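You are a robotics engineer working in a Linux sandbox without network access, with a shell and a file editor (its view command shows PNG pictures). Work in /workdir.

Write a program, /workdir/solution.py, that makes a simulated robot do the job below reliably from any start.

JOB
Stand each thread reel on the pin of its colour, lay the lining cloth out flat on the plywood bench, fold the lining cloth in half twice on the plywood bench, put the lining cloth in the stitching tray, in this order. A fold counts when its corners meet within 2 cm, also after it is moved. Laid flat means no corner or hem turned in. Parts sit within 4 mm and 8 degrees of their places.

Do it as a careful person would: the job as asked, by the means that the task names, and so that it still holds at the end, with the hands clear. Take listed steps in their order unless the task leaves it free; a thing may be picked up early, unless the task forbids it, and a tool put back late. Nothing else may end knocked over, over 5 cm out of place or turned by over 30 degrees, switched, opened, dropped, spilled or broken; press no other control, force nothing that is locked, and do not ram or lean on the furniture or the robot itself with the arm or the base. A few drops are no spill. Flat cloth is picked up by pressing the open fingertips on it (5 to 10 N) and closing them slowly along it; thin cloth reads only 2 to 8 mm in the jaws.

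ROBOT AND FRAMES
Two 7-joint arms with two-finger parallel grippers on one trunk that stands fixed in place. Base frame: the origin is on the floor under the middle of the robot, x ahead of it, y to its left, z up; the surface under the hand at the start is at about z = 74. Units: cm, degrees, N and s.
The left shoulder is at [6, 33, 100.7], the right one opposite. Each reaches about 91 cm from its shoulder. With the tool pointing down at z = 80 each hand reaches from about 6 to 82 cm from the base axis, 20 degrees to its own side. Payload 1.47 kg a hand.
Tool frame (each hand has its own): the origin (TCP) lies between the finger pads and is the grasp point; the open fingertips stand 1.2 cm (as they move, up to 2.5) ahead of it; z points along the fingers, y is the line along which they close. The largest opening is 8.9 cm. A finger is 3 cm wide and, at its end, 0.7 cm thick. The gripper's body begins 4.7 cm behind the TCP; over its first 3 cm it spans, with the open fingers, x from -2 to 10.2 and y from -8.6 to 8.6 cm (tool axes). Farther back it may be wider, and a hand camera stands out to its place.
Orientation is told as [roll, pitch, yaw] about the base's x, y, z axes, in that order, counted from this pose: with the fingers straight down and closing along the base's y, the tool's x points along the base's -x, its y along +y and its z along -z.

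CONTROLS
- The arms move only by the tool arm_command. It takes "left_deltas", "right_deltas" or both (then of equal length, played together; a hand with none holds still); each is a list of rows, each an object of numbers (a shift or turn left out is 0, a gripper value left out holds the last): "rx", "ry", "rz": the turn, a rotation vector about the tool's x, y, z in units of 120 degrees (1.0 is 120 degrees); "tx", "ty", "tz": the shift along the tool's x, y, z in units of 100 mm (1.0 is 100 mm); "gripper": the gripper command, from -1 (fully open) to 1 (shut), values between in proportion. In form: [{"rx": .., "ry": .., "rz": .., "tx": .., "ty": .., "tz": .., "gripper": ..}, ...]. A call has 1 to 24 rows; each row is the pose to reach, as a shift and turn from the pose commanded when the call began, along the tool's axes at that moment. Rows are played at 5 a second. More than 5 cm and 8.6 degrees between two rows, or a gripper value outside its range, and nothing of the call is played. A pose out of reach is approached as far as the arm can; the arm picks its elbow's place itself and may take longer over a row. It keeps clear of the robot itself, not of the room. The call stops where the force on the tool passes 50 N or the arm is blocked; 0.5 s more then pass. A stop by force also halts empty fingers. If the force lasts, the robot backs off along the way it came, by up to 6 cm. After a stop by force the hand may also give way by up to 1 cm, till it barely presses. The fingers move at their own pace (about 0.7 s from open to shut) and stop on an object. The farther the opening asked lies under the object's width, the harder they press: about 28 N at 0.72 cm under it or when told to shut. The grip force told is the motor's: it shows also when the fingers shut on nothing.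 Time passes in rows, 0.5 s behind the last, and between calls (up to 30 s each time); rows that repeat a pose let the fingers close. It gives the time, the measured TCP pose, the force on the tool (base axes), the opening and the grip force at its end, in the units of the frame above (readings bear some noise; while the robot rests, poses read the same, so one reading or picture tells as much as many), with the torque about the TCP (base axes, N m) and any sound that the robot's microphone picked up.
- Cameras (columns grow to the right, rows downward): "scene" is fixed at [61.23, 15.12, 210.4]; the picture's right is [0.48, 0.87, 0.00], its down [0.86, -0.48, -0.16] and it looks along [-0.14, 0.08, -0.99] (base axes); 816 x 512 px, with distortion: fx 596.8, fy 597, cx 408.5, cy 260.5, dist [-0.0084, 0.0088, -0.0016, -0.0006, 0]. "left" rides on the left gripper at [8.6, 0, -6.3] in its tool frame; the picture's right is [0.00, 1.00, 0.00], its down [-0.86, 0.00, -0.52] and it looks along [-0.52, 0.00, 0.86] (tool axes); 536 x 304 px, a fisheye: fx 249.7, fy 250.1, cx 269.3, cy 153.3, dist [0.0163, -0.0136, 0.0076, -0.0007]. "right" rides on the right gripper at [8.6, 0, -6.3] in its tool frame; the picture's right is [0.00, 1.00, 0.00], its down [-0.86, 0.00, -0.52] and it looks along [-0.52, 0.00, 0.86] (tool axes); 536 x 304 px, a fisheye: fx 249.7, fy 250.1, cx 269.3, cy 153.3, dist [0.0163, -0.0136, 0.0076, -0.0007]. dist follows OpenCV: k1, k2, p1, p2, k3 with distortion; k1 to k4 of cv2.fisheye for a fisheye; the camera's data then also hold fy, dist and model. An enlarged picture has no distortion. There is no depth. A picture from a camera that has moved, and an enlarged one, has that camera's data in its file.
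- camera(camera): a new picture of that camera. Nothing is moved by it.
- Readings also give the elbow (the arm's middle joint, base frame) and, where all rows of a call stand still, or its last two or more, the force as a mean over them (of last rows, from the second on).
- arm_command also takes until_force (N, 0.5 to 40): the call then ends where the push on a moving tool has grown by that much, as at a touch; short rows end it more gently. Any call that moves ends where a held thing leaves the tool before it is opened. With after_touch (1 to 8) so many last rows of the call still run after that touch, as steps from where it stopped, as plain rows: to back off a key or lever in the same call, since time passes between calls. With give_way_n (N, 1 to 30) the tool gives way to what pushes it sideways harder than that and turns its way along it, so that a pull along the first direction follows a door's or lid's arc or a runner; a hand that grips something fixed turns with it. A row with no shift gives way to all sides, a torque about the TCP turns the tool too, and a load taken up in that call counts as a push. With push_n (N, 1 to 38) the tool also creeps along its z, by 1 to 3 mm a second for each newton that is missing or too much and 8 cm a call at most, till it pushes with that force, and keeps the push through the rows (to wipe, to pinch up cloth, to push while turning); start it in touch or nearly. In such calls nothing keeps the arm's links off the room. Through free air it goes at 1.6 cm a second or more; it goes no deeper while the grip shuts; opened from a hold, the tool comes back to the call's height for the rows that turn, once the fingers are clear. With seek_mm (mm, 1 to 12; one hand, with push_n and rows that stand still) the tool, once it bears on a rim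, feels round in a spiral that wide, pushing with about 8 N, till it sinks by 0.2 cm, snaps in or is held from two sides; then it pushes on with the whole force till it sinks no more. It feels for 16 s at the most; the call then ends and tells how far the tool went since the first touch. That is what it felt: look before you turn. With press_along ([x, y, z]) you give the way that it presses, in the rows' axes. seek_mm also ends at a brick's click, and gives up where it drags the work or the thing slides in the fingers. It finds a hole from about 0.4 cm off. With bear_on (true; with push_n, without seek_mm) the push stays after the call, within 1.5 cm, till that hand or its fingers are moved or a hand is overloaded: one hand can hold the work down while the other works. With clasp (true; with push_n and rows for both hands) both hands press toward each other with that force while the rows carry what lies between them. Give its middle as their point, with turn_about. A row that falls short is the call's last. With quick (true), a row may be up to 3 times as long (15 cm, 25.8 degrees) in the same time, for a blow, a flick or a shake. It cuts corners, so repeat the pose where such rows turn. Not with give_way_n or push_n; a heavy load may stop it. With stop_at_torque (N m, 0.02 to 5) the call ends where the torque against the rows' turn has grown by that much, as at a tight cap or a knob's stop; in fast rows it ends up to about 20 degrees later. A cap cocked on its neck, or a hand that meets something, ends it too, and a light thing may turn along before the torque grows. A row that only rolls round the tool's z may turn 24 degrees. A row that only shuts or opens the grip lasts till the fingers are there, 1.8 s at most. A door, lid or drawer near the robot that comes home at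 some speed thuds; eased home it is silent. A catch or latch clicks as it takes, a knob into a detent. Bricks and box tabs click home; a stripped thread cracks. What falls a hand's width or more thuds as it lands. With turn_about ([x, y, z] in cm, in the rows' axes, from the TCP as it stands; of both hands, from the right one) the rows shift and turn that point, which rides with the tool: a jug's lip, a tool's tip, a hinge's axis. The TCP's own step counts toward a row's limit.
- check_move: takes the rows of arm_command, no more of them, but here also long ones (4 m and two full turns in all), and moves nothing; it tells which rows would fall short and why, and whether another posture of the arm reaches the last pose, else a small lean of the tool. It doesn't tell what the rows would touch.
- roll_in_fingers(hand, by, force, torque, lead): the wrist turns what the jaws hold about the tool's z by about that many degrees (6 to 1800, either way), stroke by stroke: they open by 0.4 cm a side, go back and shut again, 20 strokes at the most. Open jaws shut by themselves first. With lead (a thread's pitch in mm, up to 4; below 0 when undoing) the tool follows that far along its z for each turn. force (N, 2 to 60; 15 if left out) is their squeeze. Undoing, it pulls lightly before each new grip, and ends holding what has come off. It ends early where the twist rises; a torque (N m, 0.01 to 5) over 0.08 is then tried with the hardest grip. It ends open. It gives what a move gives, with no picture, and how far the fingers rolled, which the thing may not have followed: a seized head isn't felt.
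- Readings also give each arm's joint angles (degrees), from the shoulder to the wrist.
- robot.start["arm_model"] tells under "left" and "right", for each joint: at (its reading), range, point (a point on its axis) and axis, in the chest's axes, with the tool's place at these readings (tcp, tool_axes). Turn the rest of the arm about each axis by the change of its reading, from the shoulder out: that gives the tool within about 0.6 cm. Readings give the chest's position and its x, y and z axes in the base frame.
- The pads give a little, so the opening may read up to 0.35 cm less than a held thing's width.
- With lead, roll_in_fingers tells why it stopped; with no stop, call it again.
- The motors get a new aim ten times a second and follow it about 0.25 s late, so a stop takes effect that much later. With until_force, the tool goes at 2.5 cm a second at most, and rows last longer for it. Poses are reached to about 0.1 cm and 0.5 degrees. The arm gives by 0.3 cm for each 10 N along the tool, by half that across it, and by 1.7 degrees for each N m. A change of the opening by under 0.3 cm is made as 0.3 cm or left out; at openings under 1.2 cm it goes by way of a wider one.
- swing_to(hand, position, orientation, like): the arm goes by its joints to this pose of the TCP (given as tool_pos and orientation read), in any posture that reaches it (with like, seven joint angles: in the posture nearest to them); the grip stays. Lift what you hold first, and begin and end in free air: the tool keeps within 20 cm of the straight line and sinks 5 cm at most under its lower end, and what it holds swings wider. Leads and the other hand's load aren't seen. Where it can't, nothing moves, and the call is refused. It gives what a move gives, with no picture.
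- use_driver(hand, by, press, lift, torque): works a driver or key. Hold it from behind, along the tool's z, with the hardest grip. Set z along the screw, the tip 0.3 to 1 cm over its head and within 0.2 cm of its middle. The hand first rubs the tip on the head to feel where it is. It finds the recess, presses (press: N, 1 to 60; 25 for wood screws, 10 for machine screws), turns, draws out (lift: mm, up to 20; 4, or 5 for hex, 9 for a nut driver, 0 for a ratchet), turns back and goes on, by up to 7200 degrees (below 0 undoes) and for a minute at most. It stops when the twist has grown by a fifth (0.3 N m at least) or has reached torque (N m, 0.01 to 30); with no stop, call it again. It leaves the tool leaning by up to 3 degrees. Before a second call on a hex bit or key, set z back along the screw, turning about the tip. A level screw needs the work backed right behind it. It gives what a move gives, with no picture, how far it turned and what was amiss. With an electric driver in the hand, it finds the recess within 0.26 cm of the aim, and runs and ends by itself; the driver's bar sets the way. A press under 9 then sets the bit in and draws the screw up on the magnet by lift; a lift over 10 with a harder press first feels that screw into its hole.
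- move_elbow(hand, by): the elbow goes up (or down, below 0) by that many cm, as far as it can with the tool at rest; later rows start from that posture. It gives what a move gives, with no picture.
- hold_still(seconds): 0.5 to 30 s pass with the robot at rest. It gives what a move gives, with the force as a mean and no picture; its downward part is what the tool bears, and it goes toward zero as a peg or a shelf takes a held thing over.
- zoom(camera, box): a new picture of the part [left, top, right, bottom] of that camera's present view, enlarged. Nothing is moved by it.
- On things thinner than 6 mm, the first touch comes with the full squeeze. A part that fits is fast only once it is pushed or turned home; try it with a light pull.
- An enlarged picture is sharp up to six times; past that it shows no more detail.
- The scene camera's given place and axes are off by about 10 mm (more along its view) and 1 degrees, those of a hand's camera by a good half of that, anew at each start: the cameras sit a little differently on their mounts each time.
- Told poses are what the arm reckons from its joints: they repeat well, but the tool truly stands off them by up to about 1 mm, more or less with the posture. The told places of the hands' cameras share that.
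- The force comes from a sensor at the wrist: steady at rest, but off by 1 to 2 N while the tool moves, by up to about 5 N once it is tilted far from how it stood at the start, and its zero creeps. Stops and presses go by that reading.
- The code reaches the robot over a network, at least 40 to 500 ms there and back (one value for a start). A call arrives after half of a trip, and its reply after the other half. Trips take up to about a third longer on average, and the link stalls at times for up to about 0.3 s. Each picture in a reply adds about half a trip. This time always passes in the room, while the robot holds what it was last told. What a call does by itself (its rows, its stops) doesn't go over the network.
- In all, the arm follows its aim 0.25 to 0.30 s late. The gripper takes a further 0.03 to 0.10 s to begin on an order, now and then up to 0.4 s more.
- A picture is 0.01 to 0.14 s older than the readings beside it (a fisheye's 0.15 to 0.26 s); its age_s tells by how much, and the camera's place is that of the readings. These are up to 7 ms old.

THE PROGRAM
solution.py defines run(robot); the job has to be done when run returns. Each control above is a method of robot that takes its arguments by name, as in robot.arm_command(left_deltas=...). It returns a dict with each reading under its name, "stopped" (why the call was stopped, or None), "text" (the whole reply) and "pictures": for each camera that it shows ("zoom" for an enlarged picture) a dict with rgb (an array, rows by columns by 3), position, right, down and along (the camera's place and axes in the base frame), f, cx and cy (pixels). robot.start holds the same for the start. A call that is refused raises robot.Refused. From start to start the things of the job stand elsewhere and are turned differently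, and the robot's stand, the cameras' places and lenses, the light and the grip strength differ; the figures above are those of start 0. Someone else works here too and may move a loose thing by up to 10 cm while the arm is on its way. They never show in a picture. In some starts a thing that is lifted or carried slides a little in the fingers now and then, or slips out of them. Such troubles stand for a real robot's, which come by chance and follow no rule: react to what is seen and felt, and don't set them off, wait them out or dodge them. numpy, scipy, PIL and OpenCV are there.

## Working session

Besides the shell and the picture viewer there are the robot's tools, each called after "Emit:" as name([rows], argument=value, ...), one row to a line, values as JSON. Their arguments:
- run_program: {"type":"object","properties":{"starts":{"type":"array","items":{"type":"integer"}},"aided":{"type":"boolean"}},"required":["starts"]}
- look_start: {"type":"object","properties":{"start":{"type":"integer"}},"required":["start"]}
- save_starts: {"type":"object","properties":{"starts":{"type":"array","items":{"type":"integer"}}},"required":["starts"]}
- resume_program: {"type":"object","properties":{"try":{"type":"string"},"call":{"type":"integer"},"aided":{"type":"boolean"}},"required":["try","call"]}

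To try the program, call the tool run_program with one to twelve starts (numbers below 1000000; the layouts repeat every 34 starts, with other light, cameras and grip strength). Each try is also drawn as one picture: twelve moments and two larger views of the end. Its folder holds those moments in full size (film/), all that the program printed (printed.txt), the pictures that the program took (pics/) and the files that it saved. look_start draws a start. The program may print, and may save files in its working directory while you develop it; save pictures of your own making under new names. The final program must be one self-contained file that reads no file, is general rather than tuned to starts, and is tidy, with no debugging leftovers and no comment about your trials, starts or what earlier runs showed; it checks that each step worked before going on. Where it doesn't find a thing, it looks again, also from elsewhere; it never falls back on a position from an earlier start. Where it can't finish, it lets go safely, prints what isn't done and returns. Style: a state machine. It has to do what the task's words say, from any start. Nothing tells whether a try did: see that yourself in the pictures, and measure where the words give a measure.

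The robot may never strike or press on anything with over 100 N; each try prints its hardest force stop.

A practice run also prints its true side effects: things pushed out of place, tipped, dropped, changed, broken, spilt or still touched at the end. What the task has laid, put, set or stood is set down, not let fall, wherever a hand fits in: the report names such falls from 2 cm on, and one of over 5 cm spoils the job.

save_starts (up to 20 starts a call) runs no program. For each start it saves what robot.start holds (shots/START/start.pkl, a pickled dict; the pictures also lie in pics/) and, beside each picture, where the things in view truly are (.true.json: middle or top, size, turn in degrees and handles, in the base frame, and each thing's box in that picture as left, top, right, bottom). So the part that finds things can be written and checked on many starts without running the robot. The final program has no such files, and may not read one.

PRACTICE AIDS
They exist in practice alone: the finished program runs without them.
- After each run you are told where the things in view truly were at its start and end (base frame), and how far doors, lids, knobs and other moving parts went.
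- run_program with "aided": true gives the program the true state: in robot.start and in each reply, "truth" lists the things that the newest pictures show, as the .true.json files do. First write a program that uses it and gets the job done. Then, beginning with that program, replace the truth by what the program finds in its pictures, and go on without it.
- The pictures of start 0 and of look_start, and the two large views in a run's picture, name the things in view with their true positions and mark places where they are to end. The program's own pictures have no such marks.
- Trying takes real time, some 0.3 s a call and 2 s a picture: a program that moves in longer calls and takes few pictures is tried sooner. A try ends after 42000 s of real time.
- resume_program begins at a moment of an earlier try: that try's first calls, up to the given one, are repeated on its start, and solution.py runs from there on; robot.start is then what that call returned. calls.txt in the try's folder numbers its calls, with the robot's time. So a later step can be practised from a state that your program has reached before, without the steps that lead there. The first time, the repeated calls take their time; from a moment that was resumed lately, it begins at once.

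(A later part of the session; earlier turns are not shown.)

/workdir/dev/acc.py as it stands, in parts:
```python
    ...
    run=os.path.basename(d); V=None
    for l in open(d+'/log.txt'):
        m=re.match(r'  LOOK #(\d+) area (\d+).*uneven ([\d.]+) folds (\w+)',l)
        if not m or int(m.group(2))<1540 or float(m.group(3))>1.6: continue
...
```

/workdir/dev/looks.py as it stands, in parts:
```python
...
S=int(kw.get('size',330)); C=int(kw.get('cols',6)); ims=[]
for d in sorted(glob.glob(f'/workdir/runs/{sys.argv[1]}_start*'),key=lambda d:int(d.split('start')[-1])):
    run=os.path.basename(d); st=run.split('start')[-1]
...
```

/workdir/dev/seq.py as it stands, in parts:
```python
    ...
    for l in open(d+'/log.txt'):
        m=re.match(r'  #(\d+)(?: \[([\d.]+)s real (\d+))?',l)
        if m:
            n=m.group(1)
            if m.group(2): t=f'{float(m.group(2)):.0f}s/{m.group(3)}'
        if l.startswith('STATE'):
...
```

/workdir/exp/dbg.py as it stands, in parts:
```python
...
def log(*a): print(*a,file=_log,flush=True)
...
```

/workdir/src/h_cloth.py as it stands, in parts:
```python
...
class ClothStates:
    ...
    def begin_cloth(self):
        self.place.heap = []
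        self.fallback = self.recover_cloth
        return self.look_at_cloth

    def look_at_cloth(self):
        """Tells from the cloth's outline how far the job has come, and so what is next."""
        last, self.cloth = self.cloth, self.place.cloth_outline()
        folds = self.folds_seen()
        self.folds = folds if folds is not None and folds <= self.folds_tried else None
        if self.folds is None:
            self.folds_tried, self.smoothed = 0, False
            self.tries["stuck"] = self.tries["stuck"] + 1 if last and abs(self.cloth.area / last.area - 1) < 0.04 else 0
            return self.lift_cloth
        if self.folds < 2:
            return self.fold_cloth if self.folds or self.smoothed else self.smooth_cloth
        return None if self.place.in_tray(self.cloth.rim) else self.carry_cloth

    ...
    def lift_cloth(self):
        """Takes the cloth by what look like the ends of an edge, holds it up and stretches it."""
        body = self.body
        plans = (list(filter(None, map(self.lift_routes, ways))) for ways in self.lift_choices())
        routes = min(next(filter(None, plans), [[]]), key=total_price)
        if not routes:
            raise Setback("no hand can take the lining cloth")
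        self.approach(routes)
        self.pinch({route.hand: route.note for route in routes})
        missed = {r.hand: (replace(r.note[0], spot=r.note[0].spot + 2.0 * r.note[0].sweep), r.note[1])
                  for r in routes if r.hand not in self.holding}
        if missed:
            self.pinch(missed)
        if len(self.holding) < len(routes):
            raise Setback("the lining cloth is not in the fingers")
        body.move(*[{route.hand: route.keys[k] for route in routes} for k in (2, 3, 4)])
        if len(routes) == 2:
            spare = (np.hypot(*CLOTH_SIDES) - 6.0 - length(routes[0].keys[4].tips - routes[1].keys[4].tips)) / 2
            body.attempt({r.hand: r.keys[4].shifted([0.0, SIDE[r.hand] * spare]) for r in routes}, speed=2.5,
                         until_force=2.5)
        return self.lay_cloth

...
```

Emit:
run_program(starts=[1,2,3,6,9,10,11,13,16,17,19,20], aided=true)

```text
start 1: the program ran to its end; ended at 361 s after 193 calls; force stops 0; side effects: none; picture: runs/011_start1/film.png
truly, at the start (base frame, cm): stitching tray middle [49.8, -31.4, 76.7], turned 142.0 degrees; thread reel middle [60.0, 44.4, 76.8], turned 102.0 degrees; thread reel middle [37.0, 21.7, 76.8], turned 14.0 degrees; thread reel middle [39.5, 40.7, 77.7], turned -90.0 degrees; thread reel middle [45.7, 40.7, 77.7], turned -90.0 degrees; thread reel middle [28.6, 26.9, 76.8], turned -53.0 degrees; lining cloth middle [42.3, 7.8, 76.5], its own corners [[47.6, 14.5, 75.9], [52.7, 5.0, 77.3], [40.4, -3.3, 74.1], [28.0, 16.1, 74.1]], 26% lying open; plywood bench top [59.5, 0.7, 74.0], turned -90.0 degrees; stitching tray top [51.9, -28.6, 74.5], turned 142.0 degrees; reel board middle [39.5, 40.7, 74.4], turned -90.0 degrees
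truly, at the end (base frame, cm): stitching tray middle [49.8, -31.4, 76.7], turned 142.0 degrees; thread reel middle [60.0, 44.4, 76.8], turned 102.0 degrees; thread reel middle [57.9, 50.9, 76.8], turned 98.0 degrees; thread reel middle [39.5, 41.3, 77.7], turned -92.0 degrees; thread reel middle [45.7, 41.1, 77.7], turned -92.0 degrees; thread reel middle [51.9, 50.9, 76.8], turned 103.0 degrees; lining cloth middle [44.4, 14.8, 74.1], its own corners [[62.9, 25.2, 74.5], [25.8, 25.2, 74.6], [25.2, 24.4, 74.1], [62.5, 25.2, 74.3]], 52% lying open; plywood bench top [59.5, 0.7, 74.0], turned -90.0 degrees; stitching tray top [51.9, -28.6, 74.5], turned 142.0 degrees; reel board middle [39.5, 41.4, 74.4], turned -93.0 degrees

start 2: the program ran to its end; ended at 364 s after 141 calls; force stops 0; side effects: lining is still touched; picture: runs/011_start2/film.png
truly, at the start (base frame, cm): stitching tray middle [63.2, -34.2, 76.7], turned -149.0 degrees; thread reel middle [64.3, 15.7, 76.8], turned 73.0 degrees; thread reel middle [58.1, 17.5, 76.8], turned -144.0 degrees; thread reel middle [45.5, 34.2, 77.7], turned -97.0 degrees; thread reel middle [51.6, 33.4, 77.7], turned -97.0 degrees; thread reel middle [53.7, 48.8, 76.8], turned -70.0 degrees; lining cloth middle [48.6, 7.0, 76.3], its own corners [[53.9, 9.9, 74.1], [57.2, -1.1, 75.0], [39.8, -0.8, 74.0], [42.4, 18.3, 74.1]], 25% lying open; plywood bench top [64.5, -4.3, 74.0], turned -90.0 degrees; stitching tray top [61.4, -31.2, 74.5], turned -149.0 degrees; reel board middle [45.5, 34.2, 74.4], turned -97.0 degrees
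truly, at the end (base frame, cm): stitching tray middle [66.0, -29.0, 76.7], turned -132.0 degrees; thread reel middle [46.0, 44.4, 76.8], turned 106.0 degrees; thread reel middle [58.1, 44.5, 76.8], turned -129.0 degrees; thread reel middle [45.5, 34.2, 77.7], turned -97.0 degrees; thread reel middle [51.6, 33.4, 77.7], turned -97.0 degrees; thread reel middle [53.7, 48.8, 76.8], turned -70.0 degrees; lining cloth middle [57.7, 7.4, 80.1], its own corners [[55.4, -11.9, 87.1], [69.6, -7.2, 75.5], [71.3, 27.4, 75.2], [49.4, 28.4, 89.8]], 50% lying open; plywood bench top [64.5, -4.3, 74.0], turned -90.0 degrees; stitching tray top [63.4, -26.6, 74.5], turned -132.0 degrees; reel board middle [45.5, 34.2, 74.4], turned -97.0 degrees
WATCHDOG

start 3: the program ran to its end; ended at 444 s after 180 calls; force stops 0; side effects: none; picture: runs/011_start3/film.png
truly, at the start (base frame, cm): stitching tray middle [56.2, -29.0, 76.7], turned 22.0 degrees; thread reel middle [29.5, 23.7, 76.8], turned 135.0 degrees; thread reel middle [64.6, 22.4, 76.8], turned -96.0 degrees; thread reel middle [39.1, 39.3, 77.7], turned -90.0 degrees; thread reel middle [45.3, 39.3, 77.7], turned -90.0 degrees; thread reel middle [36.3, 47.6, 76.8], turned -124.0 degrees; lining cloth middle [44.7, 10.7, 76.1], its own corners [[48.8, 16.4, 74.1], [55.4, 6.2, 74.1], [41.4, 0.8, 74.4], [31.6, 22.2, 74.1]], 30% lying open; plywood bench top [59.5, 0.7, 74.0], turned -90.0 degrees; stitching tray top [57.5, -32.2, 74.5], turned 22.0 degrees; reel board middle [39.1, 39.3, 74.4], turned -90.0 degrees
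truly, at the end (base frame, cm): stitching tray middle [56.2, -29.0, 76.7], turned 22.0 degrees; thread reel middle [58.2, 49.0, 76.8], turned 39.0 degrees; thread reel middle [52.1, 49.0, 76.8], turned -66.0 degrees; thread reel middle [39.1, 39.3, 77.7], turned -90.0 degrees; thread reel middle [45.3, 39.3, 77.7], turned -90.0 degrees; thread reel middle [36.3, 47.6, 76.8], turned -124.0 degrees; lining cloth middle [47.0, 11.1, 74.1], its own corners [[69.7, -6.6, 74.1], [67.6, 31.1, 74.1], [24.6, 28.3, 75.3], [26.7, -7.8, 74.1]], 100% lying open; plywood bench top [59.5, 0.7, 74.0], turned -90.0 degrees; stitching tray top [57.5, -32.2, 74.5], turned 22.0 degrees; reel board middle [39.1, 39.3, 74.4], turned -90.0 degrees
WATCHDOG

start 6: the program ran to its end; ended at 524 s after 206 calls; force stops 0; side effects: lining is still touched; picture: runs/011_start6/film.png
truly, at the start (base frame, cm): stitching tray middle [41.4, -35.4, 76.7], turned -172.0 degrees; thread reel middle [61.2, 23.2, 76.8], turned -102.0 degrees; thread reel middle [52.4, 27.7, 76.8], turned -162.0 degrees; thread reel middle [37.9, 41.6, 77.7], turned -85.0 degrees; thread reel middle [44.1, 42.1, 77.7], turned -85.0 degrees; thread reel middle [45.0, 23.8, 76.8], turned 101.0 degrees; lining cloth middle [40.9, 5.5, 76.2], its own corners [[45.0, 9.3, 74.0], [49.2, -7.5, 74.1], [37.7, -7.0, 74.1], [30.3, 13.6, 74.1]], 30% lying open; plywood bench top [59.5, 0.7, 74.0], turned -90.0 degrees; stitching tray top [40.9, -32.0, 74.5], turned -172.0 degrees; reel board middle [37.9, 41.6, 74.4], turned -85.0 degrees
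truly, at the end (base frame, cm): stitching tray middle [41.4, -35.4, 76.7], turned -172.0 degrees; thread reel middle [63.9, 51.0, 76.8], turned -75.0 degrees; thread reel middle [57.9, 51.1, 76.8], turned -138.0 degrees; thread reel middle [37.9, 41.6, 77.7], turned -85.0 degrees; thread reel middle [44.1, 42.1, 77.7], turned -85.0 degrees; thread reel middle [52.1, 51.1, 76.8], turned 44.0 degrees; lining cloth middle [54.0, 11.2, 103.9], its own corners [[54.1, -7.0, 122.0], [53.6, 29.4, 125.5], [54.1, 29.2, 81.8], [53.7, -6.9, 82.8]], 7% lying open; plywood bench top [59.5, 0.7, 74.0], turned -90.0 degrees; stitching tray top [40.9, -32.0, 74.5], turned -172.0 degrees
WATCHDOG

start 9: the program ran to its end; ended at 444 s after 150 calls; force stops 0; side effects: lining is still touched; picture: runs/011_start9/film.png
truly, at the start (base frame, cm): stitching tray middle [55.5, -36.1, 76.7], turned 106.0 degrees; thread reel middle [40.3, 48.7, 76.8], turned 136.0 degrees; thread reel middle [60.4, 38.8, 76.8], turned 157.0 degrees; thread reel middle [43.8, 34.9, 77.7], turned -94.0 degrees; thread reel middle [50.0, 34.4, 77.7], turned -94.0 degrees; thread reel middle [37.8, 26.0, 76.8], turned 85.0 degrees; lining cloth middle [52.6, 5.1, 76.2], its own corners [[56.8, 11.5, 74.1], [63.7, 3.3, 74.8], [47.3, -6.2, 74.1], [41.2, 14.5, 74.1]], 27% lying open; plywood bench top [64.5, -4.3, 74.0], turned -90.0 degrees; stitching tray top [58.9, -35.1, 74.5], turned 106.0 degrees; reel board middle [43.8, 34.9, 74.4], turned -94.0 degrees
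truly, at the end (base frame, cm): stitching tray middle [55.5, -36.1, 76.7], turned 106.0 degrees; thread reel middle [40.3, 48.7, 76.8], turned 136.0 degrees; thread reel middle [60.4, 38.8, 76.8], turned 157.0 degrees; thread reel middle [43.8, 34.9, 77.7], turned -94.0 degrees; thread reel middle [50.0, 34.4, 77.7], turned -94.0 degrees; thread reel middle [57.9, 45.0, 76.8], turned 95.0 degrees; lining cloth middle [44.5, 5.6, 74.6], its own corners [[33.6, 20.2, 74.1], [34.5, -9.4, 74.7], [34.4, -9.6, 74.5], [34.6, 21.5, 74.1]], 42% lying open; plywood bench top [64.5, -4.3, 74.0], turned -90.0 degrees; stitching tray top [58.9, -35.1, 74.5], turned 106.0 degrees; reel board middle [43.8, 34.9, 74.4], turned -94.0 degrees
WATCHDOG

start 10: the program ran to its end; ended at 416 s after 153 calls; force stops 0; side effects: lining is still touched; picture: runs/011_start10/film.png
truly, at the start (base frame, cm): stitching tray middle [53.4, -29.0, 76.7], turned -71.0 degrees; thread reel middle [32.6, 40.7, 77.7], turned -40.0 degrees; thread reel middle [65.8, 20.1, 76.8], turned 164.0 degrees; thread reel middle [40.7, 43.2, 77.7], turned -100.0 degrees; thread reel middle [46.8, 42.1, 77.7], turned -100.0 degrees; thread reel middle [50.6, 25.6, 76.8], turned -79.0 degrees; lining cloth middle [45.4, 6.7, 76.1], its own corners [[51.3, 12.8, 74.1], [56.0, 2.3, 74.1], [42.2, -4.9, 74.1], [33.3, 17.3, 74.1]], 28% lying open; plywood bench top [59.5, 0.7, 74.0], turned -90.0 degrees; stitching tray top [50.1, -30.1, 74.5], turned -71.0 degrees; reel board middle [40.7, 43.2, 74.4], turned -100.0 degrees
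truly, at the end (base frame, cm): stitching tray middle [53.4, -29.0, 76.7], turned -71.0 degrees; thread reel middle [32.6, 40.7, 77.7], turned -40.0 degrees; thread reel middle [58.2, 53.0, 76.8], turned -163.0 degrees; thread reel middle [40.7, 43.2, 77.7], turned -100.0 degrees; thread reel middle [46.8, 42.1, 77.7], turned -100.0 degrees; thread reel middle [52.0, 53.0, 76.8], turned -46.0 degrees; lining cloth middle [54.9, 12.7, 76.4], its own corners [[43.6, 32.0, 84.1], [43.9, -4.5, 83.0], [75.2, -4.0, 74.1], [67.6, 31.7, 74.5]], 63% lying open; plywood bench top [59.5, 0.7, 74.0], turned -90.0 degrees; stitching tray top [50.1, -30.1, 74.5], turned -71.0 degrees; reel board middle [40.7, 43.2, 74.4], turned -100.0 degrees
WATCHDOG

start 11: the program ran to its end; ended at 527 s after 219 calls; force stops 0; side effects: none; picture: runs/011_start11/film.png
truly, at the start (base frame, cm): stitching tray middle [53.1, -27.9, 76.7], turned -147.0 degrees; thread reel middle [45.3, 28.4, 76.8], turned 161.0 degrees; thread reel middle [70.3, 36.6, 76.8], turned -82.0 degrees; thread reel middle [38.6, 42.3, 77.7], turned -91.0 degrees; thread reel middle [44.8, 42.2, 77.7], turned -91.0 degrees; thread reel middle [38.7, 26.2, 76.8], turned -64.0 degrees; lining cloth middle [47.5, 8.3, 76.1], its own corners [[52.2, 13.2, 74.1], [58.3, 3.0, 74.1], [42.3, -0.6, 74.1], [34.3, 18.5, 74.1]], 30% lying open; plywood bench top [59.5, 0.7, 74.0], turned -90.0 degrees; stitching tray top [51.2, -25.0, 74.5], turned -147.0 degrees; reel board middle [38.6, 42.3, 74.4], turned -91.0 degrees
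truly, at the end (base frame, cm): stitching tray middle [53.1, -27.9, 76.7], turned -147.0 degrees; thread reel middle [46.1, 52.5, 76.8], turned 177.0 degrees; thread reel middle [58.2, 52.5, 76.8], turned -47.0 degrees; thread reel middle [38.6, 42.3, 77.7], turned -91.0 degrees; thread reel middle [44.8, 42.2, 77.7], turned -91.0 degrees; thread reel middle [52.2, 52.9, 76.8], turned 45.0 degrees; lining cloth middle [47.2, 17.0, 74.2], its own corners [[69.4, 34.6, 74.4], [67.7, -0.5, 74.3], [27.8, -0.4, 74.1], [29.3, 32.5, 74.1]], 91% lying open; plywood bench top [59.5, 0.7, 74.0], turned -90.0 degrees; stitching tray top [51.2, -25.0, 74.5], turned -147.0 degrees; reel board middle [38.6, 42.3, 74.4], turned -91.0 degrees
WATCHDOG

start 13: the program ran to its end; ended at 430 s after 170 calls; force stops 0; side effects: lining is still touched; picture: runs/011_start13/film.png
truly, at the start (base frame, cm): stitching tray middle [56.1, -23.8, 76.7], turned -84.0 degrees; thread reel middle [45.4, 55.4, 76.8], turned -98.0 degrees; thread reel middle [53.4, 29.1, 76.8], turned -127.0 degrees; thread reel middle [46.7, 44.2, 77.7], turned -91.0 degrees; thread reel middle [52.9, 44.1, 77.7], turned -91.0 degrees; thread reel middle [33.0, 28.0, 76.8], turned 43.0 degrees; lining cloth middle [50.4, 11.6, 76.1], its own corners [[56.4, 17.8, 74.1], [61.0, 7.3, 74.1], [47.2, 0.1, 74.1], [38.3, 22.3, 74.1]], 28% lying open; plywood bench top [64.5, 5.7, 74.0], turned -90.0 degrees; stitching tray top [52.7, -24.1, 74.5], turned -84.0 degrees; reel board middle [46.7, 44.2, 74.4], turned -91.0 degrees
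truly, at the end (base frame, cm): stitching tray middle [56.1, -23.8, 76.7], turned -84.0 degrees; thread reel middle [45.4, 55.4, 76.8], turned -98.0 degrees; thread reel middle [58.2, 54.0, 76.8], turned -99.0 degrees; thread reel middle [46.7, 44.2, 77.7], turned -91.0 degrees; thread reel middle [52.9, 44.1, 77.7], turned -91.0 degrees; thread reel middle [52.1, 54.0, 76.8], turned 79.0 degrees; lining cloth middle [39.1, 14.6, 74.6], its own corners [[50.7, 33.2, 75.2], [49.1, -3.8, 75.3], [45.8, -4.7, 74.1], [47.5, 32.5, 74.6]], 47% lying open; plywood bench top [64.5, 5.7, 74.0], turned -90.0 degrees; stitching tray top [52.7, -24.1, 74.5], turned -84.0 degrees; reel board middle [46.7, 44.2, 74.4], turned -91.0 degrees
WATCHDOG

start 16: the program ran to its end; ended at 481 s after 191 calls; force stops 0; side effects: none; picture: runs/011_start16/film.png
truly, at the start (base frame, cm): stitching tray middle [60.2, -31.7, 76.7], turned 52.0 degrees; thread reel middle [30.5, 18.9, 76.8], turned 131.0 degrees; thread reel middle [52.1, 28.1, 76.8], turned -127.0 degrees; thread reel middle [45.3, 37.1, 77.7], turned -93.0 degrees; thread reel middle [51.5, 36.8, 77.7], turned -93.0 degrees; thread reel middle [56.7, 16.7, 76.8], turned 38.0 degrees; lining cloth middle [45.2, 1.7, 76.5], its own corners [[49.3, 5.8, 74.1], [55.1, -4.2, 74.1], [38.0, -8.0, 74.1], [39.7, 13.0, 74.1]], 26% lying open; plywood bench top [64.5, -4.3, 74.0], turned -90.0 degrees; stitching tray top [63.0, -33.8, 74.5], turned 52.0 degrees; reel board middle [45.3, 37.1, 74.4], turned -93.0 degrees
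truly, at the end (base frame, cm): stitching tray middle [60.2, -31.7, 76.7], turned 52.0 degrees; thread reel middle [46.2, 47.1, 76.8], turned -105.0 degrees; thread reel middle [52.1, 46.9, 76.8], turned 47.0 degrees; thread reel middle [45.3, 37.1, 77.7], turned -93.0 degrees; thread reel middle [51.5, 36.8, 77.7], turned -93.0 degrees; thread reel middle [57.9, 46.9, 76.8], turned 72.0 degrees; lining cloth middle [45.1, 12.2, 74.1], its own corners [[64.3, 5.6, 74.1], [27.1, 0.7, 74.1], [26.7, 0.6, 74.3], [63.6, 3.4, 75.0]], 51% lying open; plywood bench top [64.5, -4.3, 74.0], turned -90.0 degrees; stitching tray top [63.0, -33.8, 74.5], turned 52.0 degrees; reel board middle [45.3, 37.1, 74.4], turned -93.0 degrees
WATCHDOG

start 17: the program ran to its end; ended at 427 s after 171 calls; force stops 0; side effects: lining is still touched; picture: runs/011_start17/film.png
truly, at the start (base frame, cm): stitching tray middle [50.4, -32.1, 76.7], turned -171.0 degrees; thread reel middle [57.1, 49.3, 76.8], turned -2.0 degrees; thread reel middle [31.7, 15.2, 76.8], turned -76.0 degrees; thread reel middle [44.5, 35.7, 77.7], turned -90.0 degrees; thread reel middle [50.7, 35.7, 77.7], turned -90.0 degrees; thread reel middle [42.0, 20.4, 76.8], turned -146.0 degrees; lining cloth middle [46.7, 6.9, 76.3], its own corners [[51.5, 10.1, 74.0], [54.6, 0.8, 76.6], [39.7, 0.0, 74.1], [43.7, 19.3, 76.5]], 25% lying open; plywood bench top [64.5, -4.3, 74.0], turned -90.0 degrees; stitching tray top [49.8, -28.6, 74.5], turned -171.0 degrees; reel board middle [44.5, 35.7, 74.4], turned -90.0 degrees
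truly, at the end (base frame, cm): stitching tray middle [50.4, -32.1, 76.7], turned -171.0 degrees; thread reel middle [57.1, 49.3, 76.8], turned -2.0 degrees; thread reel middle [52.0, 46.0, 76.8], turned 127.0 degrees; thread reel middle [44.5, 35.7, 77.7], turned -90.0 degrees; thread reel middle [50.7, 35.7, 77.7], turned -90.0 degrees; thread reel middle [63.9, 45.9, 76.8], turned 156.0 degrees; lining cloth middle [49.1, 10.9, 74.5], its own corners [[33.8, -10.4, 75.6], [66.7, -10.5, 74.1], [66.7, 32.4, 75.0], [34.0, 31.6, 77.0]], 90% lying open; plywood bench top [64.5, -4.3, 74.0], turned -90.0 degrees; stitching tray top [49.8, -28.6, 74.5], turned -171.0 degrees; reel board middle [44.5, 35.7, 74.4], turned -90.0 degrees
WATCHDOG

start 19: the program ran to its end; ended at 471 s after 211 calls; force stops 0; side effects: lining is still touched; picture: runs/011_start19/film.png
truly, at the start (base frame, cm): stitching tray middle [56.2, -28.1, 76.7], turned -158.0 degrees; thread reel middle [72.3, 36.4, 76.8], turned -172.0 degrees; thread reel middle [37.9, 36.4, 76.8], turned -149.0 degrees; thread reel middle [47.1, 46.5, 77.7], turned -90.0 degrees; thread reel middle [53.3, 46.5, 77.7], turned -90.0 degrees; thread reel middle [60.7, 38.5, 76.8], turned 6.0 degrees; lining cloth middle [52.6, 15.9, 76.3], its own corners [[57.1, 17.6, 74.0], [59.9, 7.5, 74.1], [42.7, 5.4, 74.1], [46.0, 27.7, 74.1]], 30% lying open; plywood bench top [64.5, 5.7, 74.0], turned -90.0 degrees; stitching tray top [54.9, -24.9, 74.5], turned -158.0 degrees; reel board middle [47.1, 46.5, 74.4], turned -90.0 degrees
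truly, at the end (base frame, cm): stitching tray middle [56.2, -28.1, 76.7], turned -158.0 degrees; thread reel middle [64.0, 57.0, 76.8], turned -167.0 degrees; thread reel middle [58.4, 57.1, 76.8], turned 32.0 degrees; thread reel middle [47.1, 46.5, 77.7], turned -90.0 degrees; thread reel middle [53.3, 46.5, 77.7], turned -90.0 degrees; thread reel middle [52.1, 57.1, 76.8], turned 13.0 degrees; lining cloth middle [54.0, 21.4, 105.5], its own corners [[54.7, 42.3, 86.8], [58.2, 6.6, 82.9], [53.7, 1.5, 121.9], [53.6, 32.6, 122.1]], 12% lying open; plywood bench top [64.5, 5.7, 74.0], turned -90.0 degrees; stitching tray top [54.9, -24.9, 74.5], turned -158.0 degrees
WATCHDOG

start 20: the program ran to its end; ended at 430 s after 158 calls; force stops 0; side effects: none; picture: runs/011_start20/film.png
truly, at the start (base frame, cm): stitching tray middle [53.5, -31.5, 76.7], turned -107.0 degrees; thread reel middle [48.2, 25.4, 76.8], turned 66.0 degrees; thread reel middle [65.4, 40.9, 76.8], turned 28.0 degrees; thread reel middle [46.1, 39.0, 77.7], turned -103.0 degrees; thread reel middle [52.1, 37.6, 77.7], turned -103.0 degrees; thread reel middle [55.7, 26.3, 76.8], turned 60.0 degrees; lining cloth middle [50.4, 6.6, 76.1], its own corners [[56.4, 12.8, 74.1], [61.0, 2.3, 74.1], [47.2, -4.9, 74.1], [38.3, 17.3, 74.1]], 28% lying open; plywood bench top [64.5, 0.7, 74.0], turned -90.0 degrees; stitching tray top [50.1, -30.4, 74.5], turned -107.0 degrees; reel board middle [46.1, 39.0, 74.4], turned -103.0 degrees
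truly, at the end (base frame, cm): stitching tray middle [53.5, -31.5, 76.7], turned -107.0 degrees; thread reel middle [57.7, 49.4, 76.8], turned 92.0 degrees; thread reel middle [65.4, 40.9, 76.8], turned 28.0 degrees; thread reel middle [46.1, 39.0, 77.7], turned -103.0 degrees; thread reel middle [52.1, 37.6, 77.7], turned -103.0 degrees; thread reel middle [51.7, 49.3, 76.8], turned 87.0 degrees; lining cloth middle [43.6, 6.6, 74.3], its own corners [[36.8, -5.2, 74.2], [29.8, 29.3, 76.6], [67.6, 16.6, 74.1], [57.5, -3.8, 74.2]], 71% lying open; plywood bench top [64.5, 0.7, 74.0], turned -90.0 degrees; stitching tray top [50.1, -30.4, 74.5], turned -107.0 degrees; reel board middle [46.1, 39.0, 74.4], turned -103.0 degrees
WATCHDOG
```

```bash
cd /workdir/dev && cat > cs.py <<'E'
"""cloth story: cs.py NNN [starts]"""
import sys,re,glob,numpy as np,itertools,ast
def meet(C,f):
    d=lambda i,j:np.linalg.norm(C[i]-C[j])
    if f==1: return '/'.join(f'{x:.1f}' for x in min([(d(0,1),d(2,3)),(d(0,3),d(1,2))],key=sum))
    return f'{max(d(i,j) for i,j in itertools.combinations(range(4),2)):.1f}'
for d in sorted(glob.glob(f'/workdir/runs/{sys.argv[1]}_start*'),key=lambda d:int(d.split('start')[-1])):
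    if len(sys.argv)>2 and d.split('start')[-1] not in sys.argv[2:]: continue
    o=[];on=0;n=0;t=''
    for l in open(d+'/log.txt'):
        m=re.match(r'  #(\d+)(?: \[([\d.]+)s real (\d+))?',l)
        if m:
            n=m.group(1)
            if m.group(2): t=f'{float(m.group(2)):.0f}s/{m.group(3)}'
        if l.startswith('STATE begin_cloth'): on=1; o.append(f'[{t}]'); continue
        if not on: continue
        if l.startswith('STATE'):
            s=l.split()[1]
            if s not in('look_at_cloth','lay_cloth'): o.append(s.replace('_cloth','').upper() if s!='lift_cloth' else 'L')
        elif l.startswith('  PINCH') and 'layers 1 ridge False' not in l: o.append('w'+l.split()[-1])
        elif l.startswith('SETBACK'): o.append(f'!#{n}({l[8:].strip()[:48]})')
        elif l.startswith(('CRASH','WATCHDOG')): o.append(l.strip()[:8])
        elif l.startswith('  LOOK'):
            m=re.search(r'area (\d+).*uneven ([\d.]+) folds (\w+)',l); s=f'<{n} a{m.group(1)} u{m.group(2)} f{m.group(3)[0]}'
            k=re.search(r'\(([\d.]+), (\[\[.*\]\])\)',l)
            if k and o[-1][0]=='w':
                C=np.array(ast.literal_eval(k.group(2))); s+=' M'+meet(C,1 if float(k.group(1))>.38 else 2)
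            elif k and m.group(3)=='0': s+=' z'+','.join(f'{p[2]-74.1:.1f}' for p in ast.literal_eval(k.group(2)))
            o.append(s+'>')
    print(d.split('start')[-1]+':',' '.join(o),f'[{t}]')
E
python cs.py 011; grep -A12 CRASH ../runs/011_start1/log.txt | tail -5; cat ../runs/011_start1/printed.txt | tail -3;  tail -3 ../runs/011_start1/log.txt
```

```text
1: [69s/212] <44 a386 u9.9 fN> L <58 a1157 u8.5 fN> L <73 a1562 u2.1 fN> L <88 a1596 u1.0 f0 z0.1,1.6,1.4,1.7> SMOOTH <103 a1597 u0.6 f0 z0.0,1.3,1.3,0.8> FOLD w0.18 w0.18 !#113(no clear way for the right arm) RECOVER !#115(no clear way for the right arm) RECOVER !#117(no clear way for the right arm) RECOVER !#119(no clear way for the right arm) RECOVER !#121(no clear way for the right arm) RECOVER !#123(no clear way for the right arm) RECOVER !#125(no clear way for the right arm) RECOVER !#127(no clear way for the right arm) RECOVER !#129(no clear way for the right arm) RECOVER !#131(no clear way for the right arm) RECOVER !#133(no clear way for the right arm) RECOVER !#135(no clear way for the right arm) RECOVER !#137(no clear way for the right arm) RECOVER !#139(no clear way for the right arm) RECOVER !#141(no clear way for the right arm) RECOVER !#143(no clear way for the right arm) RECOVER !#145(no clear way for the right arm) RECOVER !#147(no clear way for the right arm) RECOVER !#149(no clear way for the right arm) RECOVER !#151(no clear way for the right arm) RECOVER !#153(no clear way for the right arm) RECOVER !#155(no clear way for the right arm) RECOVER !#157(no clear way for the right arm) RECOVER !#159(no clear way for the right arm) RECOVER !#161(no clear way for the right arm) RECOVER !#163(no clear way for the right arm) RECOVER !#165(no clear way for the right arm) RECOVER !#167(no clear way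 for the right arm) RECOVER !#169(no clear way for the right arm) RECOVER !#171(no clear way for the right arm) RECOVER !#173(no clear way for the right arm) RECOVER !#175(no clear way for the right arm) RECOVER !#177(no clear way for the right arm) RECOVER !#179(no clear way for the right arm) RECOVER !#181(no clear way for the right arm) RECOVER !#183(no clear way for the right arm) RECOVER !#185(no clear way for the right arm) RECOVER !#187(no clear way for the right arm) RECOVER !#189(no clear way for the right arm) RECOVER !#191(no clear way for the right arm) RECOVER !#193(no clear way for the right arm) [361s/1886]
2: [75s/235] <44 a379 u7.2 fN> L <58 a1278 u3.1 fN> L <72 a1435 u1.5 fN> L <86 a1396 u2.7 fN> L <101 a1586 u2.4 fN> L <116 a1477 u2.4 fN> L <133 a1467 u2.0 fN> L WATCHDOG [364s/2750]
3: [67s/209] <42 a465 u10.2 fN> L <56 a1538 u0.7 fN> L <73 a1626 u0.7 f0 z0.0,0.2,1.5,0.4> SMOOTH <88 a1619 u0.5 f0 z0.0,0.1,0.9,0.4> FOLD w0.0 w0.0 !#94(the lining cloth is not in the fingers) RECOVER <101 a1604 u0.5 f0 z0.0,0.1,1.0,0.5> FOLD w0.0 w0.0 !#107(the lining cloth is not in the fingers) RECOVER <114 a1601 u0.5 f0 z0.0,0.1,1.0,0.5> FOLD w0.0 w0.0 !#120(the lining cloth is not in the fingers) RECOVER <127 a1596 u0.9 f0 z0.0,0.1,0.9,0.4> FOLD !#133(stopped in row 17 (right hand): the held thing l) RECOVER <142 a1560 u1.0 fN> L <157 a1551 u1.4 fN> L <173 a1565 u1.6 f0 z0.0,0.0,1.4,0.0> SMOOTH WATCHDOG [444s/2702]
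6: [161s/522] <89 a459 u5.9 fN> L <103 a794 u5.7 fN> L <118 a1344 u2.8 fN> L <132 a1583 u0.7 f0 z0.0,0.0,0.0,0.0> SMOOTH <147 a1590 u1.2 f0 z0.0,0.0,0.0,0.0> FOLD w0.0 w0.0 !#153(the lining cloth is not in the fingers) RECOVER <160 a1573 u1.0 f0 z0.0,0.0,0.0,0.0> FOLD w0.0 w0.0 !#166(the lining cloth is not in the fingers) RECOVER <173 a1566 u1.5 f0 z0.0,0.0,0.0,0.0> FOLD w0.0 w0.0 !#179(the lining cloth is not in the fingers) RECOVER <186 a1557 u1.7 f0 z0.0,0.0,0.0,0.0> FOLD !#192(stopped in row 17 (left hand): the held thing le) RECOVER <199 a1512 u1.2 fN> L WATCHDOG [524s/2719]
9: [61s/186] <36 a414 u9.6 fN> L <50 a920 u9.0 fN> L <64 a1562 u1.0 f0 z0.0,1.5,0.9,0.7> SMOOTH <75 a1568 u1.4 f0 z0.0,0.9,0.2,0.8> FOLD w0.0 w0.0 !#80(the lining cloth is not in the fingers) RECOVER <86 a1552 u1.2 fN> L <100 a1461 u1.9 fN> L <116 a1552 u1.2 f0 z0.0,0.3,0.0,0.8> SMOOTH <132 a1580 u1.4 f0 z0.0,0.2,0.2,0.6> FOLD w0.2 w0.2 <144 a815 u0.4 f1 M0.2/0.8> FOLD w0.29 w0.33 WATCHDOG [444s/2732]
10: [68s/197] <42 a427 u8.7 fN> L <56 a1573 u1.6 fN> L <71 a1615 u0.6 f0 z0.3,1.0,0.0,1.1> SMOOTH <86 a1622 u0.5 f0 z0.0,0.6,0.0,0.9> FOLD w0.19 w0.19 <98 a816 u0.4 f1 M0.6/0.3> FOLD w1.36 w0.19 <114 a481 u6.3 fN M17.6> L <129 a572 u8.5 fN> L <144 a868 u13.7 fN> L WATCHDOG [416s/2715]
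11: [293s/964] <144 a470 u10.4 fN> L <159 a1116 u3.8 fN> L <173 a1201 u4.8 fN> L <187 a1138 u6.2 fN> L <201 a1141 u9.6 fN> L <215 a1456 u1.8 fN> L WATCHDOG [527s/2703]
13: [65s/197] <42 a430 u8.3 fN> L <56 a1540 u0.8 f0 z0.3,0.3,1.3,0.0> SMOOTH <71 a1585 u0.5 f0 z0.4,0.3,0.5,0.0> FOLD w0.2 w0.2 <84 a810 u0.5 f1 M1.1/1.2> FOLD w0.2 w0.2 <97 a497 u3.4 fN M19.3> L <112 a1143 u1.7 fN> L <128 a1570 u0.6 f0 z0.0,0.0,0.0,0.7> SMOOTH <139 a1580 u1.1 f0 z0.0,0.0,0.0,0.5> FOLD w0.2 w0.2 <151 a814 u2.5 fN M2.6/3.2> L <165 a861 u1.1 fN> L WATCHDOG [430s/2762]
16: [94s/294] <58 a399 u7.5 fN> L <72 a1562 u3.1 fN> L <87 a1611 u1.1 f0 z1.5,0.8,1.5,0.8> SMOOTH <101 a1616 u0.7 f0 z1.1,0.6,0.8,0.0> FOLD w0.0 w0.0 !#107(the lining cloth is not in the fingers) RECOVER <114 a1606 u0.6 f0 z1.2,0.7,0.8,0.0> FOLD w0.0 w0.0 !#120(the lining cloth is not in the fingers) RECOVER <127 a1601 u0.6 f0 z1.0,0.7,0.7,0.0> FOLD w0.0 w0.0 !#133(the lining cloth is not in the fingers) RECOVER <140 a1585 u0.5 f0 z1.0,0.8,0.7,0.0> FOLD !#146(stopped in row 17 (left hand): the held thing le) RECOVER <153 a1541 u0.9 fN> L <167 a1601 u0.6 f0 z0.0,0.0,0.4,0.0> SMOOTH <182 a1621 u0.4 f0 z0.1,0.0,0.0,0.0> FOLD w0.19 w0.19 WATCHDOG [481s/2712]
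17: [68s/230] <43 a380 u10.1 fN> L <58 a1272 u4.4 fN> L <73 a1571 u0.6 f0 z1.6,0.7,0.8,1.4> SMOOTH <89 a1600 u0.5 f0 z1.6,0.5,0.8,0.9> FOLD w0.0 w0.0 !#95(the lining cloth is not in the fingers) RECOVER <102 a1588 u0.5 f0 z1.3,0.6,0.6,0.9> FOLD w0.0 w0.0 !#108(the lining cloth is not in the fingers) RECOVER <115 a1549 u0.9 fN> L <131 a1500 u2.2 fN> L <146 a1255 u2.3 fN> L <162 a1394 u1.8 fN> L WATCHDOG [427s/2786]
19: [189s/637] <110 a476 u10.0 fN> L <126 a1556 u2.9 fN> L <144 a1471 u2.4 fN> L <160 a1498 u2.4 fN> L <175 a1579 u3.1 fN> L <190 a1569 u2.8 fN> L <204 a1581 u2.9 fN> L WATCHDOG [471s/2716]
20: [102s/303] <56 a430 u8.9 fN> L <70 a1552 u1.8 fN> L <85 a1619 u0.7 f0 z1.4,1.2,0.7,0.9> SMOOTH <102 a1632 u0.4 f0 z0.7,0.6,0.5,0.7> FOLD w0.21 w0.21 <114 a821 u0.5 f1 M3.6/3.5> FOLD w0.57 w0.21 <128 a490 u5.4 fN M16.4> L <143 a1127 u11.7 fN> L <157 a1150 u3.1 fN> L WATCHDOG [429s/2709]
      C 62.9,25.2,74.5 25.8,25.2,74.6 25.2,24.4,74.1 62.5,25.2,74.3 0.52 75.8
STATE look_at_cloth
SETBACK no clear way for the right arm
```

```bash
cd /workdir/runs && for s in 1 3 6 9 10 13 16 17 20; do echo "== $s"; grep -h "PARAM\|ridge True open" 011_start$s/log.txt | sed 's/spot.*layers/L/; s/PINCH//; s/inset.*//' | awk '/PARAM/{p=$0;next}{if(p)print p; p="";printf "%s ;",$0; if(++k%2==0)print ""}' | cut -c1-200; done; sed -n '/LOOK #102/,/LOOK #128/p' 011_start20/log.txt | grep -v "swing\|camera\|zoom" | cut -c1-210
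```

```text
== 1
PARAM {'opening': (5.0, 6.5), 'force': (8.0, 11.0), 'lean': (30.0, 30.0), 'drag': (1.0, 4.0), '
   right L 1 ridge True open 5.0 F 8.0 h0 lean [0. 0.] -> w 0.18 ;   left L 1 ridge True open 5.0 F 8.0 h0 lean [7. 0.] -> w 0.18 ;
== 3
PARAM {'opening': (2.5, 6.5), 'force': (8.0, 6.0), 'lean': (30.0, 30.0), 'drag': (4.0, 1.0), '
   right L 1 ridge True open 2.5 F 8.0 h2 lean [0. 0.] -> w 0.0 ;   left L 1 ridge True open 2.5 F 8.0 h2 lean [0. 0.] -> w 0.0 ;
   right L 1 ridge True open 2.5 F 8.0 h2 lean [0. 0.] -> w 0.0 ;   left L 1 ridge True open 2.5 F 8.0 h2 lean [0. 0.] -> w 0.0 ;
   right L 1 ridge True open 2.5 F 8.0 h1 lean [0. 0.] -> w 0.0 ;   left L 1 ridge True open 2.5 F 8.0 h1 lean [0. 0.] -> w 0.0 ;
== 6
PARAM {'opening': (2.5, 5.0), 'force': (5.0, 6.0), 'lean': (30.0, 30.0), 'drag': (1.0, 1.0), '
   right L 1 ridge True open 2.5 F 5.0 h-0 lean [ 0. -0.] -> w 0.0 ;   left L 1 ridge True open 2.5 F 5.0 h-180 lean [-7.  0.] -> w 0.0 ;
   right L 1 ridge True open 2.5 F 5.0 h1 lean [0. 0.] -> w 0.0 ;   left L 1 ridge True open 2.5 F 5.0 h-179 lean [-7. -0.] -> w 0.0 ;
   right L 1 ridge True open 2.5 F 5.0 h2 lean [0. 0.] -> w 0.0 ;   left L 1 ridge True open 2.5 F 5.0 h-178 lean [-7. -0.] -> w 0.0 ;
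== 9
PARAM {'opening': (2.5, 3.5), 'force': (5.0, 11.0), 'lean': (30.0, 30.0), 'drag': (1.0, 1.0), '
   right L 1 ridge True open 2.5 F 5.0 h182 lean [-7. -0.] -> w 0.0 ;   left L 1 ridge True open 2.5 F 5.0 h2 lean [0. 0.] -> w 0.0 ;
PARAM {'opening': (5.0, 6.5), 'force': (8.0, 11.0), 'lean': (30.0, 0.0), 'drag': (1.0, 4.0), '
   right L 1 ridge True open 5.0 F 8.0 h-89 lean [ 0. -0.] -> w 0.2 ;   left L 1 ridge True open 5.0 F 8.0 h91 lean [-0.  7.] -> w 0.2 ;
   right L 2 ridge True open 6.5 F 11.0 h181 lean [7. 0.] -> w 0.29 ;   left L 2 ridge True open 6.5 F 11.0 h1 lean [-7. -0.] -> w 0.33 ;
== 10
PARAM {'opening': (5.0, 6.5), 'force': (8.0, 6.0), 'lean': (0.0, 30.0), 'drag': (1.0, 1.0), '
   right L 1 ridge True open 5.0 F 8.0 h-89 lean [ 0. -0.] -> w 0.19 ;   left L 1 ridge True open 5.0 F 8.0 h91 lean [-0.  0.] -> w 0.19 ;
   right L 2 ridge True open 6.5 F 6.0 h1 lean [-7. -0.] -> w 1.36 ;   left L 2 ridge True open 6.5 F 6.0 h-179 lean [7. 0.] -> w 0.19 ;
== 13
PARAM {'opening': (5.0, 3.5), 'force': (8.0, 6.0), 'lean': (30.0, 0.0), 'drag': (4.0, 1.0), '
   right L 1 ridge True open 5.0 F 8.0 h91 lean [-0.  0.] -> w 0.2 ;   left L 1 ridge True open 5.0 F 8.0 h91 lean [-0. 16.] -> w 0.2 ;
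   right L 2 ridge True open 3.5 F 6.0 h-35 lean [-6.  4.] -> w 0.2 ;   left L 2 ridge True open 3.5 F 6.0 h-35 lean [ 0. -0.] -> w 0.2 ;
PARAM {'opening': (5.0, 6.5), 'force': (8.0, 6.0), 'lean': (0.0, 30.0), 'drag': (4.0, 1.0), '
   right L 1 ridge True open 5.0 F 8.0 h-88 lean [ 0. -0.] -> w 0.2 ;   left L 1 ridge True open 5.0 F 8.0 h92 lean [-0.  0.] -> w 0.2 ;
== 16
PARAM {'opening': (2.5, 5.0), 'force': (5.0, 11.0), 'lean': (30.0, 0.0), 'drag': (4.0, 4.0), '
   right L 1 ridge True open 2.5 F 5.0 h2 lean [0. 0.] -> w 0.0 ;   left L 1 ridge True open 2.5 F 5.0 h2 lean [0. 0.] -> w 0.0 ;
   right L 1 ridge True open 2.5 F 5.0 h2 lean [0. 0.] -> w 0.0 ;   left L 1 ridge True open 2.5 F 5.0 h2 lean [0. 0.] -> w 0.0 ;
   right L 1 ridge True open 2.5 F 5.0 h2 lean [0. 0.] -> w 0.0 ;   left L 1 ridge True open 2.5 F 5.0 h2 lean [0. 0.] -> w 0.0 ;
PARAM {'opening': (5.0, 5.0), 'force': (8.0, 11.0), 'lean': (0.0, 0.0), 'drag': (1.0, 1.0), '
   right L 1 ridge True open 5.0 F 8.0 h183 lean [-0. -0.] -> w 0.19 ;   left L 1 ridge True open 5.0 F 8.0 h3 lean [0. 0.] -> w 0.19 ;
== 17
PARAM {'opening': (2.5, 3.5), 'force': (5.0, 11.0), 'lean': (0.0, 0.0), 'drag': (1.0, 4.0), '
   right L 1 ridge True open 2.5 F 5.0 h182 lean [-0. -0.] -> w 0.0 ;   left L 1 ridge True open 2.5 F 5.0 h2 lean [0. 0.] -> w 0.0 ;
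   right L 1 ridge True open 2.5 F 5.0 h182 lean [-0. -0.] -> w 0.0 ;   left L 1 ridge True open 2.5 F 5.0 h2 lean [0. 0.] -> w 0.0 ;
== 20
PARAM {'opening': (3.5, 6.5), 'force': (5.0, 6.0), 'lean': (0.0, 30.0), 'drag': (4.0, 1.0), '
   right L 1 ridge True open 3.5 F 5.0 h-90 lean [ 0. -0.] -> w 0.21 ;   left L 1 ridge True open 3.5 F 5.0 h90 lean [-0.  7.] -> w 0.21 ;
   right L 2 ridge True open 6.5 F 6.0 h181 lean [7. 0.] -> w 0.57 ;   left L 2 ridge True open 6.5 F 6.0 h1 lean [-7. -0.] -> w 0.21 ;
  LOOK #102 area 1632 sides [43.26 37.33 43.53 37.41] uneven 0.4 folds 0 way None stuck 0 (1.0, [[31.3, 30.8, 74.8], [31.3, -6.8, 74.7], [74.3, -6.8, 74.6], [74.5, 30.4, 74.8]])
STATE fold_cloth
  #105 [265.6s real 1416 cpu 16] arm_c  L [53.03 28.38 83.61] h90 l[-0.  7.] w3.48 F[ 0.1 -0.3  0.1] R [52.98 -4.65 83.38] h-90 l[0. 0.] w3.48 F[-0.1  0.4 -0.6]
      C 31.3,30.8,74.8 31.3,-6.8,74.7 74.3,-6.8,74.6 74.5,30.4,74.8 1.0 74.9
  #106 [267.9s real 1423 cpu 16] arm_c  L [53.09 28.41 76.75] h90 l[0. 7.] w3.51 F[-0.3 -0.4  2.9] R [53.15 -4.58 76.6 ] h-90 l[0. 0.] w3.51 F[0.  0.3 2.7]
      C 31.3,30.8,74.8 31.3,-6.8,74.7 74.3,-6.8,74.6 74.5,30.4,74.8 1.0 75.0
  #107 [274.2s real 1475 cpu 16] arm_c  L [53.02 28.45 78.47] h90 l[0. 7.] w0.21 F[ 0.1 -0.4  0. ] R [53.   -4.72 78.31] h-90 l[ 0. -0.] w0.21 F[ 0.   0.4 -0.3]
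      C 33.3,30.8,74.6 33.5,-6.9,74.6 72.5,-6.8,74.6 72.6,30.4,74.8 0.92 77.6
  PINCH right spot [53.08 -4.65] in 0 layers 1 ridge True open 3.5 F 5.0 h-90 lean [ 0. -0.] -> w 0.21
  PINCH left spot [53.06 28.72] in -180 layers 1 ridge True open 3.5 F 5.0 h90 lean [-0.  7.] -> w 0.21
  #108 [278.3s real 1512 cpu 16] arm_c  L [62.42 26.38 99.23] h90 l[-0.  7.] w0.21 F[-0.1 -0.4  0. ] R [62.45 -6.57 99.03] h-89 l[-0. -0.] w0.21 F[-0.3  0.3 -0.4]
      C 61.6,29.1,76.7 60.6,-8.6,77.3 63.4,-8.7,77.2 64.1,28.3,77.0 0.08 98.4
  #109 [282.8s real 1569 cpu 16] arm_c  L [36.12 26.36 77.11] h90 l[-0.  7.] w0.21 F[ 0.1 -0.3  0.4] R [36.19 -6.66 76.92] h-90 l[ 0. -0.] w0.21 F[0.2 0.3 0.1]
      C 52.4,29.0,74.1 52.5,-8.6,74.1 55.9,-8.8,74.7 55.9,28.5,74.7 0.49 76.3
  #110 [285.2s real 1597 cpu 16] arm_c  L [35.09 26.33 91.01] h90 l[-0.  7.] w3.51 F[-0.1 -0.3  0.3] R [35.15 -6.71 90.97] h-90 l[-0. -0.] w3.48 F[ 0.1  0.3 -0.1]
      C 51.9,29.2,74.1 52.5,-8.5,74.1 56.0,-8.6,74.6 55.4,28.8,74.7 0.51 74.7
STATE look_at_cloth
  LOOK #114 area 821 sides [37.48 21.46 38.01 21.7 ] uneven 0.5 folds 1 way [1. 0.] stuck 0 (0.51, [[51.9, 29.2, 74.1], [52.5, -8.5, 74.1], [56.0, -8.6, 74.6], [55.4, 28.8, 74.7]])
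STATE fold_cloth
  #118 [307.9s real 1660 cpu 21] arm_c  L [54.32 10.36 83.28] h1 l[-7.  0.] w6.53 F[ 0.1 -0.5  0. ] R [36.28 10.07 83.18] h181 l[7. 0.] w6.47 F[-0.1 -0.1 -0.1]
      C 51.9,29.2,74.1 52.5,-8.5,74.1 56.0,-8.6,74.6 55.4,28.8,74.7 0.51 74.7
  #119 [310.2s real 1668 cpu 21] arm_c  L [54.32 10.23 76.3 ] h1 l[-7. -0.] w6.53 F[-0.5 -0.5  2.9] R [36.31 10.16 76.32] h181 l[ 7. -0.] w6.47 F[-0.2  0.3  0.9]
      C 51.9,29.2,74.1 52.5,-8.5,74.1 56.0,-8.6,74.6 55.4,28.7,74.7 0.51 74.7
  #120 [316.1s real 1744 cpu 21] arm_c  L [54.39 10.37 78.5 ] h1 l[-7.  0.] w0.21 F[ 0.2 -0.5  0.2] R [36.21 10.13 78.5 ] h180 l[7. 0.] w0.57 F[-0.1 -0.1  0. ]
      C 49.3,28.2,74.1 52.2,-7.0,74.1 56.7,-5.2,74.5 54.0,26.7,74.6 0.46 78.3
  PINCH right spot [36.5  10.13] in -89 layers 2 ridge True open 6.5 F 6.0 h181 lean [7. 0.] -> w 0.57
  PINCH left spot [54.08 10.31] in 91 layers 2 ridge True open 6.5 F 6.0 h1 lean [-7. -0.] -> w 0.21
  #121 [320.1s real 1792 cpu 21] arm_c  L [54.61 -2.31 97.  ] h0 l[-7. -0.] w0.21 F[ 0.3 -0.4 -0.2] R [36.51 -2.48 96.95] h181 l[ 7. -0.] w0.57 F[ 0.   0.  -0.1]
      C 38.8,3.0,74.1 42.1,-1.4,74.1 55.4,-4.5,78.3 53.5,-1.5,77.8 0.1 96.5
  #122 [324.2s real 1853 cpu 21] arm_c  L [54.34 19.19 77.57] h1 l[ -7. -30.] w0.21 F[ 0.3 -0.5  0.4] R [36.16 18.91 77.79] h181 l[ 11. -24.] w0.31 F[-0.1  0.3  0.3]
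      C 38.8,4.1,74.1 41.0,-1.8,74.1 55.1,1.4,74.3 53.8,2.8,74.1 0.3 77.9
  #123 [327.4s real 1878 cpu 21] arm_c  L [54.49 20.21 91.05] h1 l[ -7. -30.] w3.51 F[ 0.2 -0.5 -0.1] R [36.16 19.84 90.96] h181 l[ 11. -25.] w3.51 F[0.  0.5 0.1]
      C 38.8,4.1,74.1 41.0,-2.1,74.1 55.0,1.3,74.5 53.8,2.8,74.1 0.31 77.9
STATE look_at_cloth
  LOOK #128 area 490 sides [28.19 23.83 22.87 20.08] uneven 5.4 folds None way [ 0.01 -1.  ] stuck 0 (0.31, [[38.8, 4.1, 74.1], [41.0, -2.1, 74.1], [55.0, 1.3, 74.5], [53.8, 2.8, 74.1]])
```

```bash
cd /workdir/dev && python looks.py 011 9 10 13 20 size=270 cols=7 n=42
```

```text
35
```

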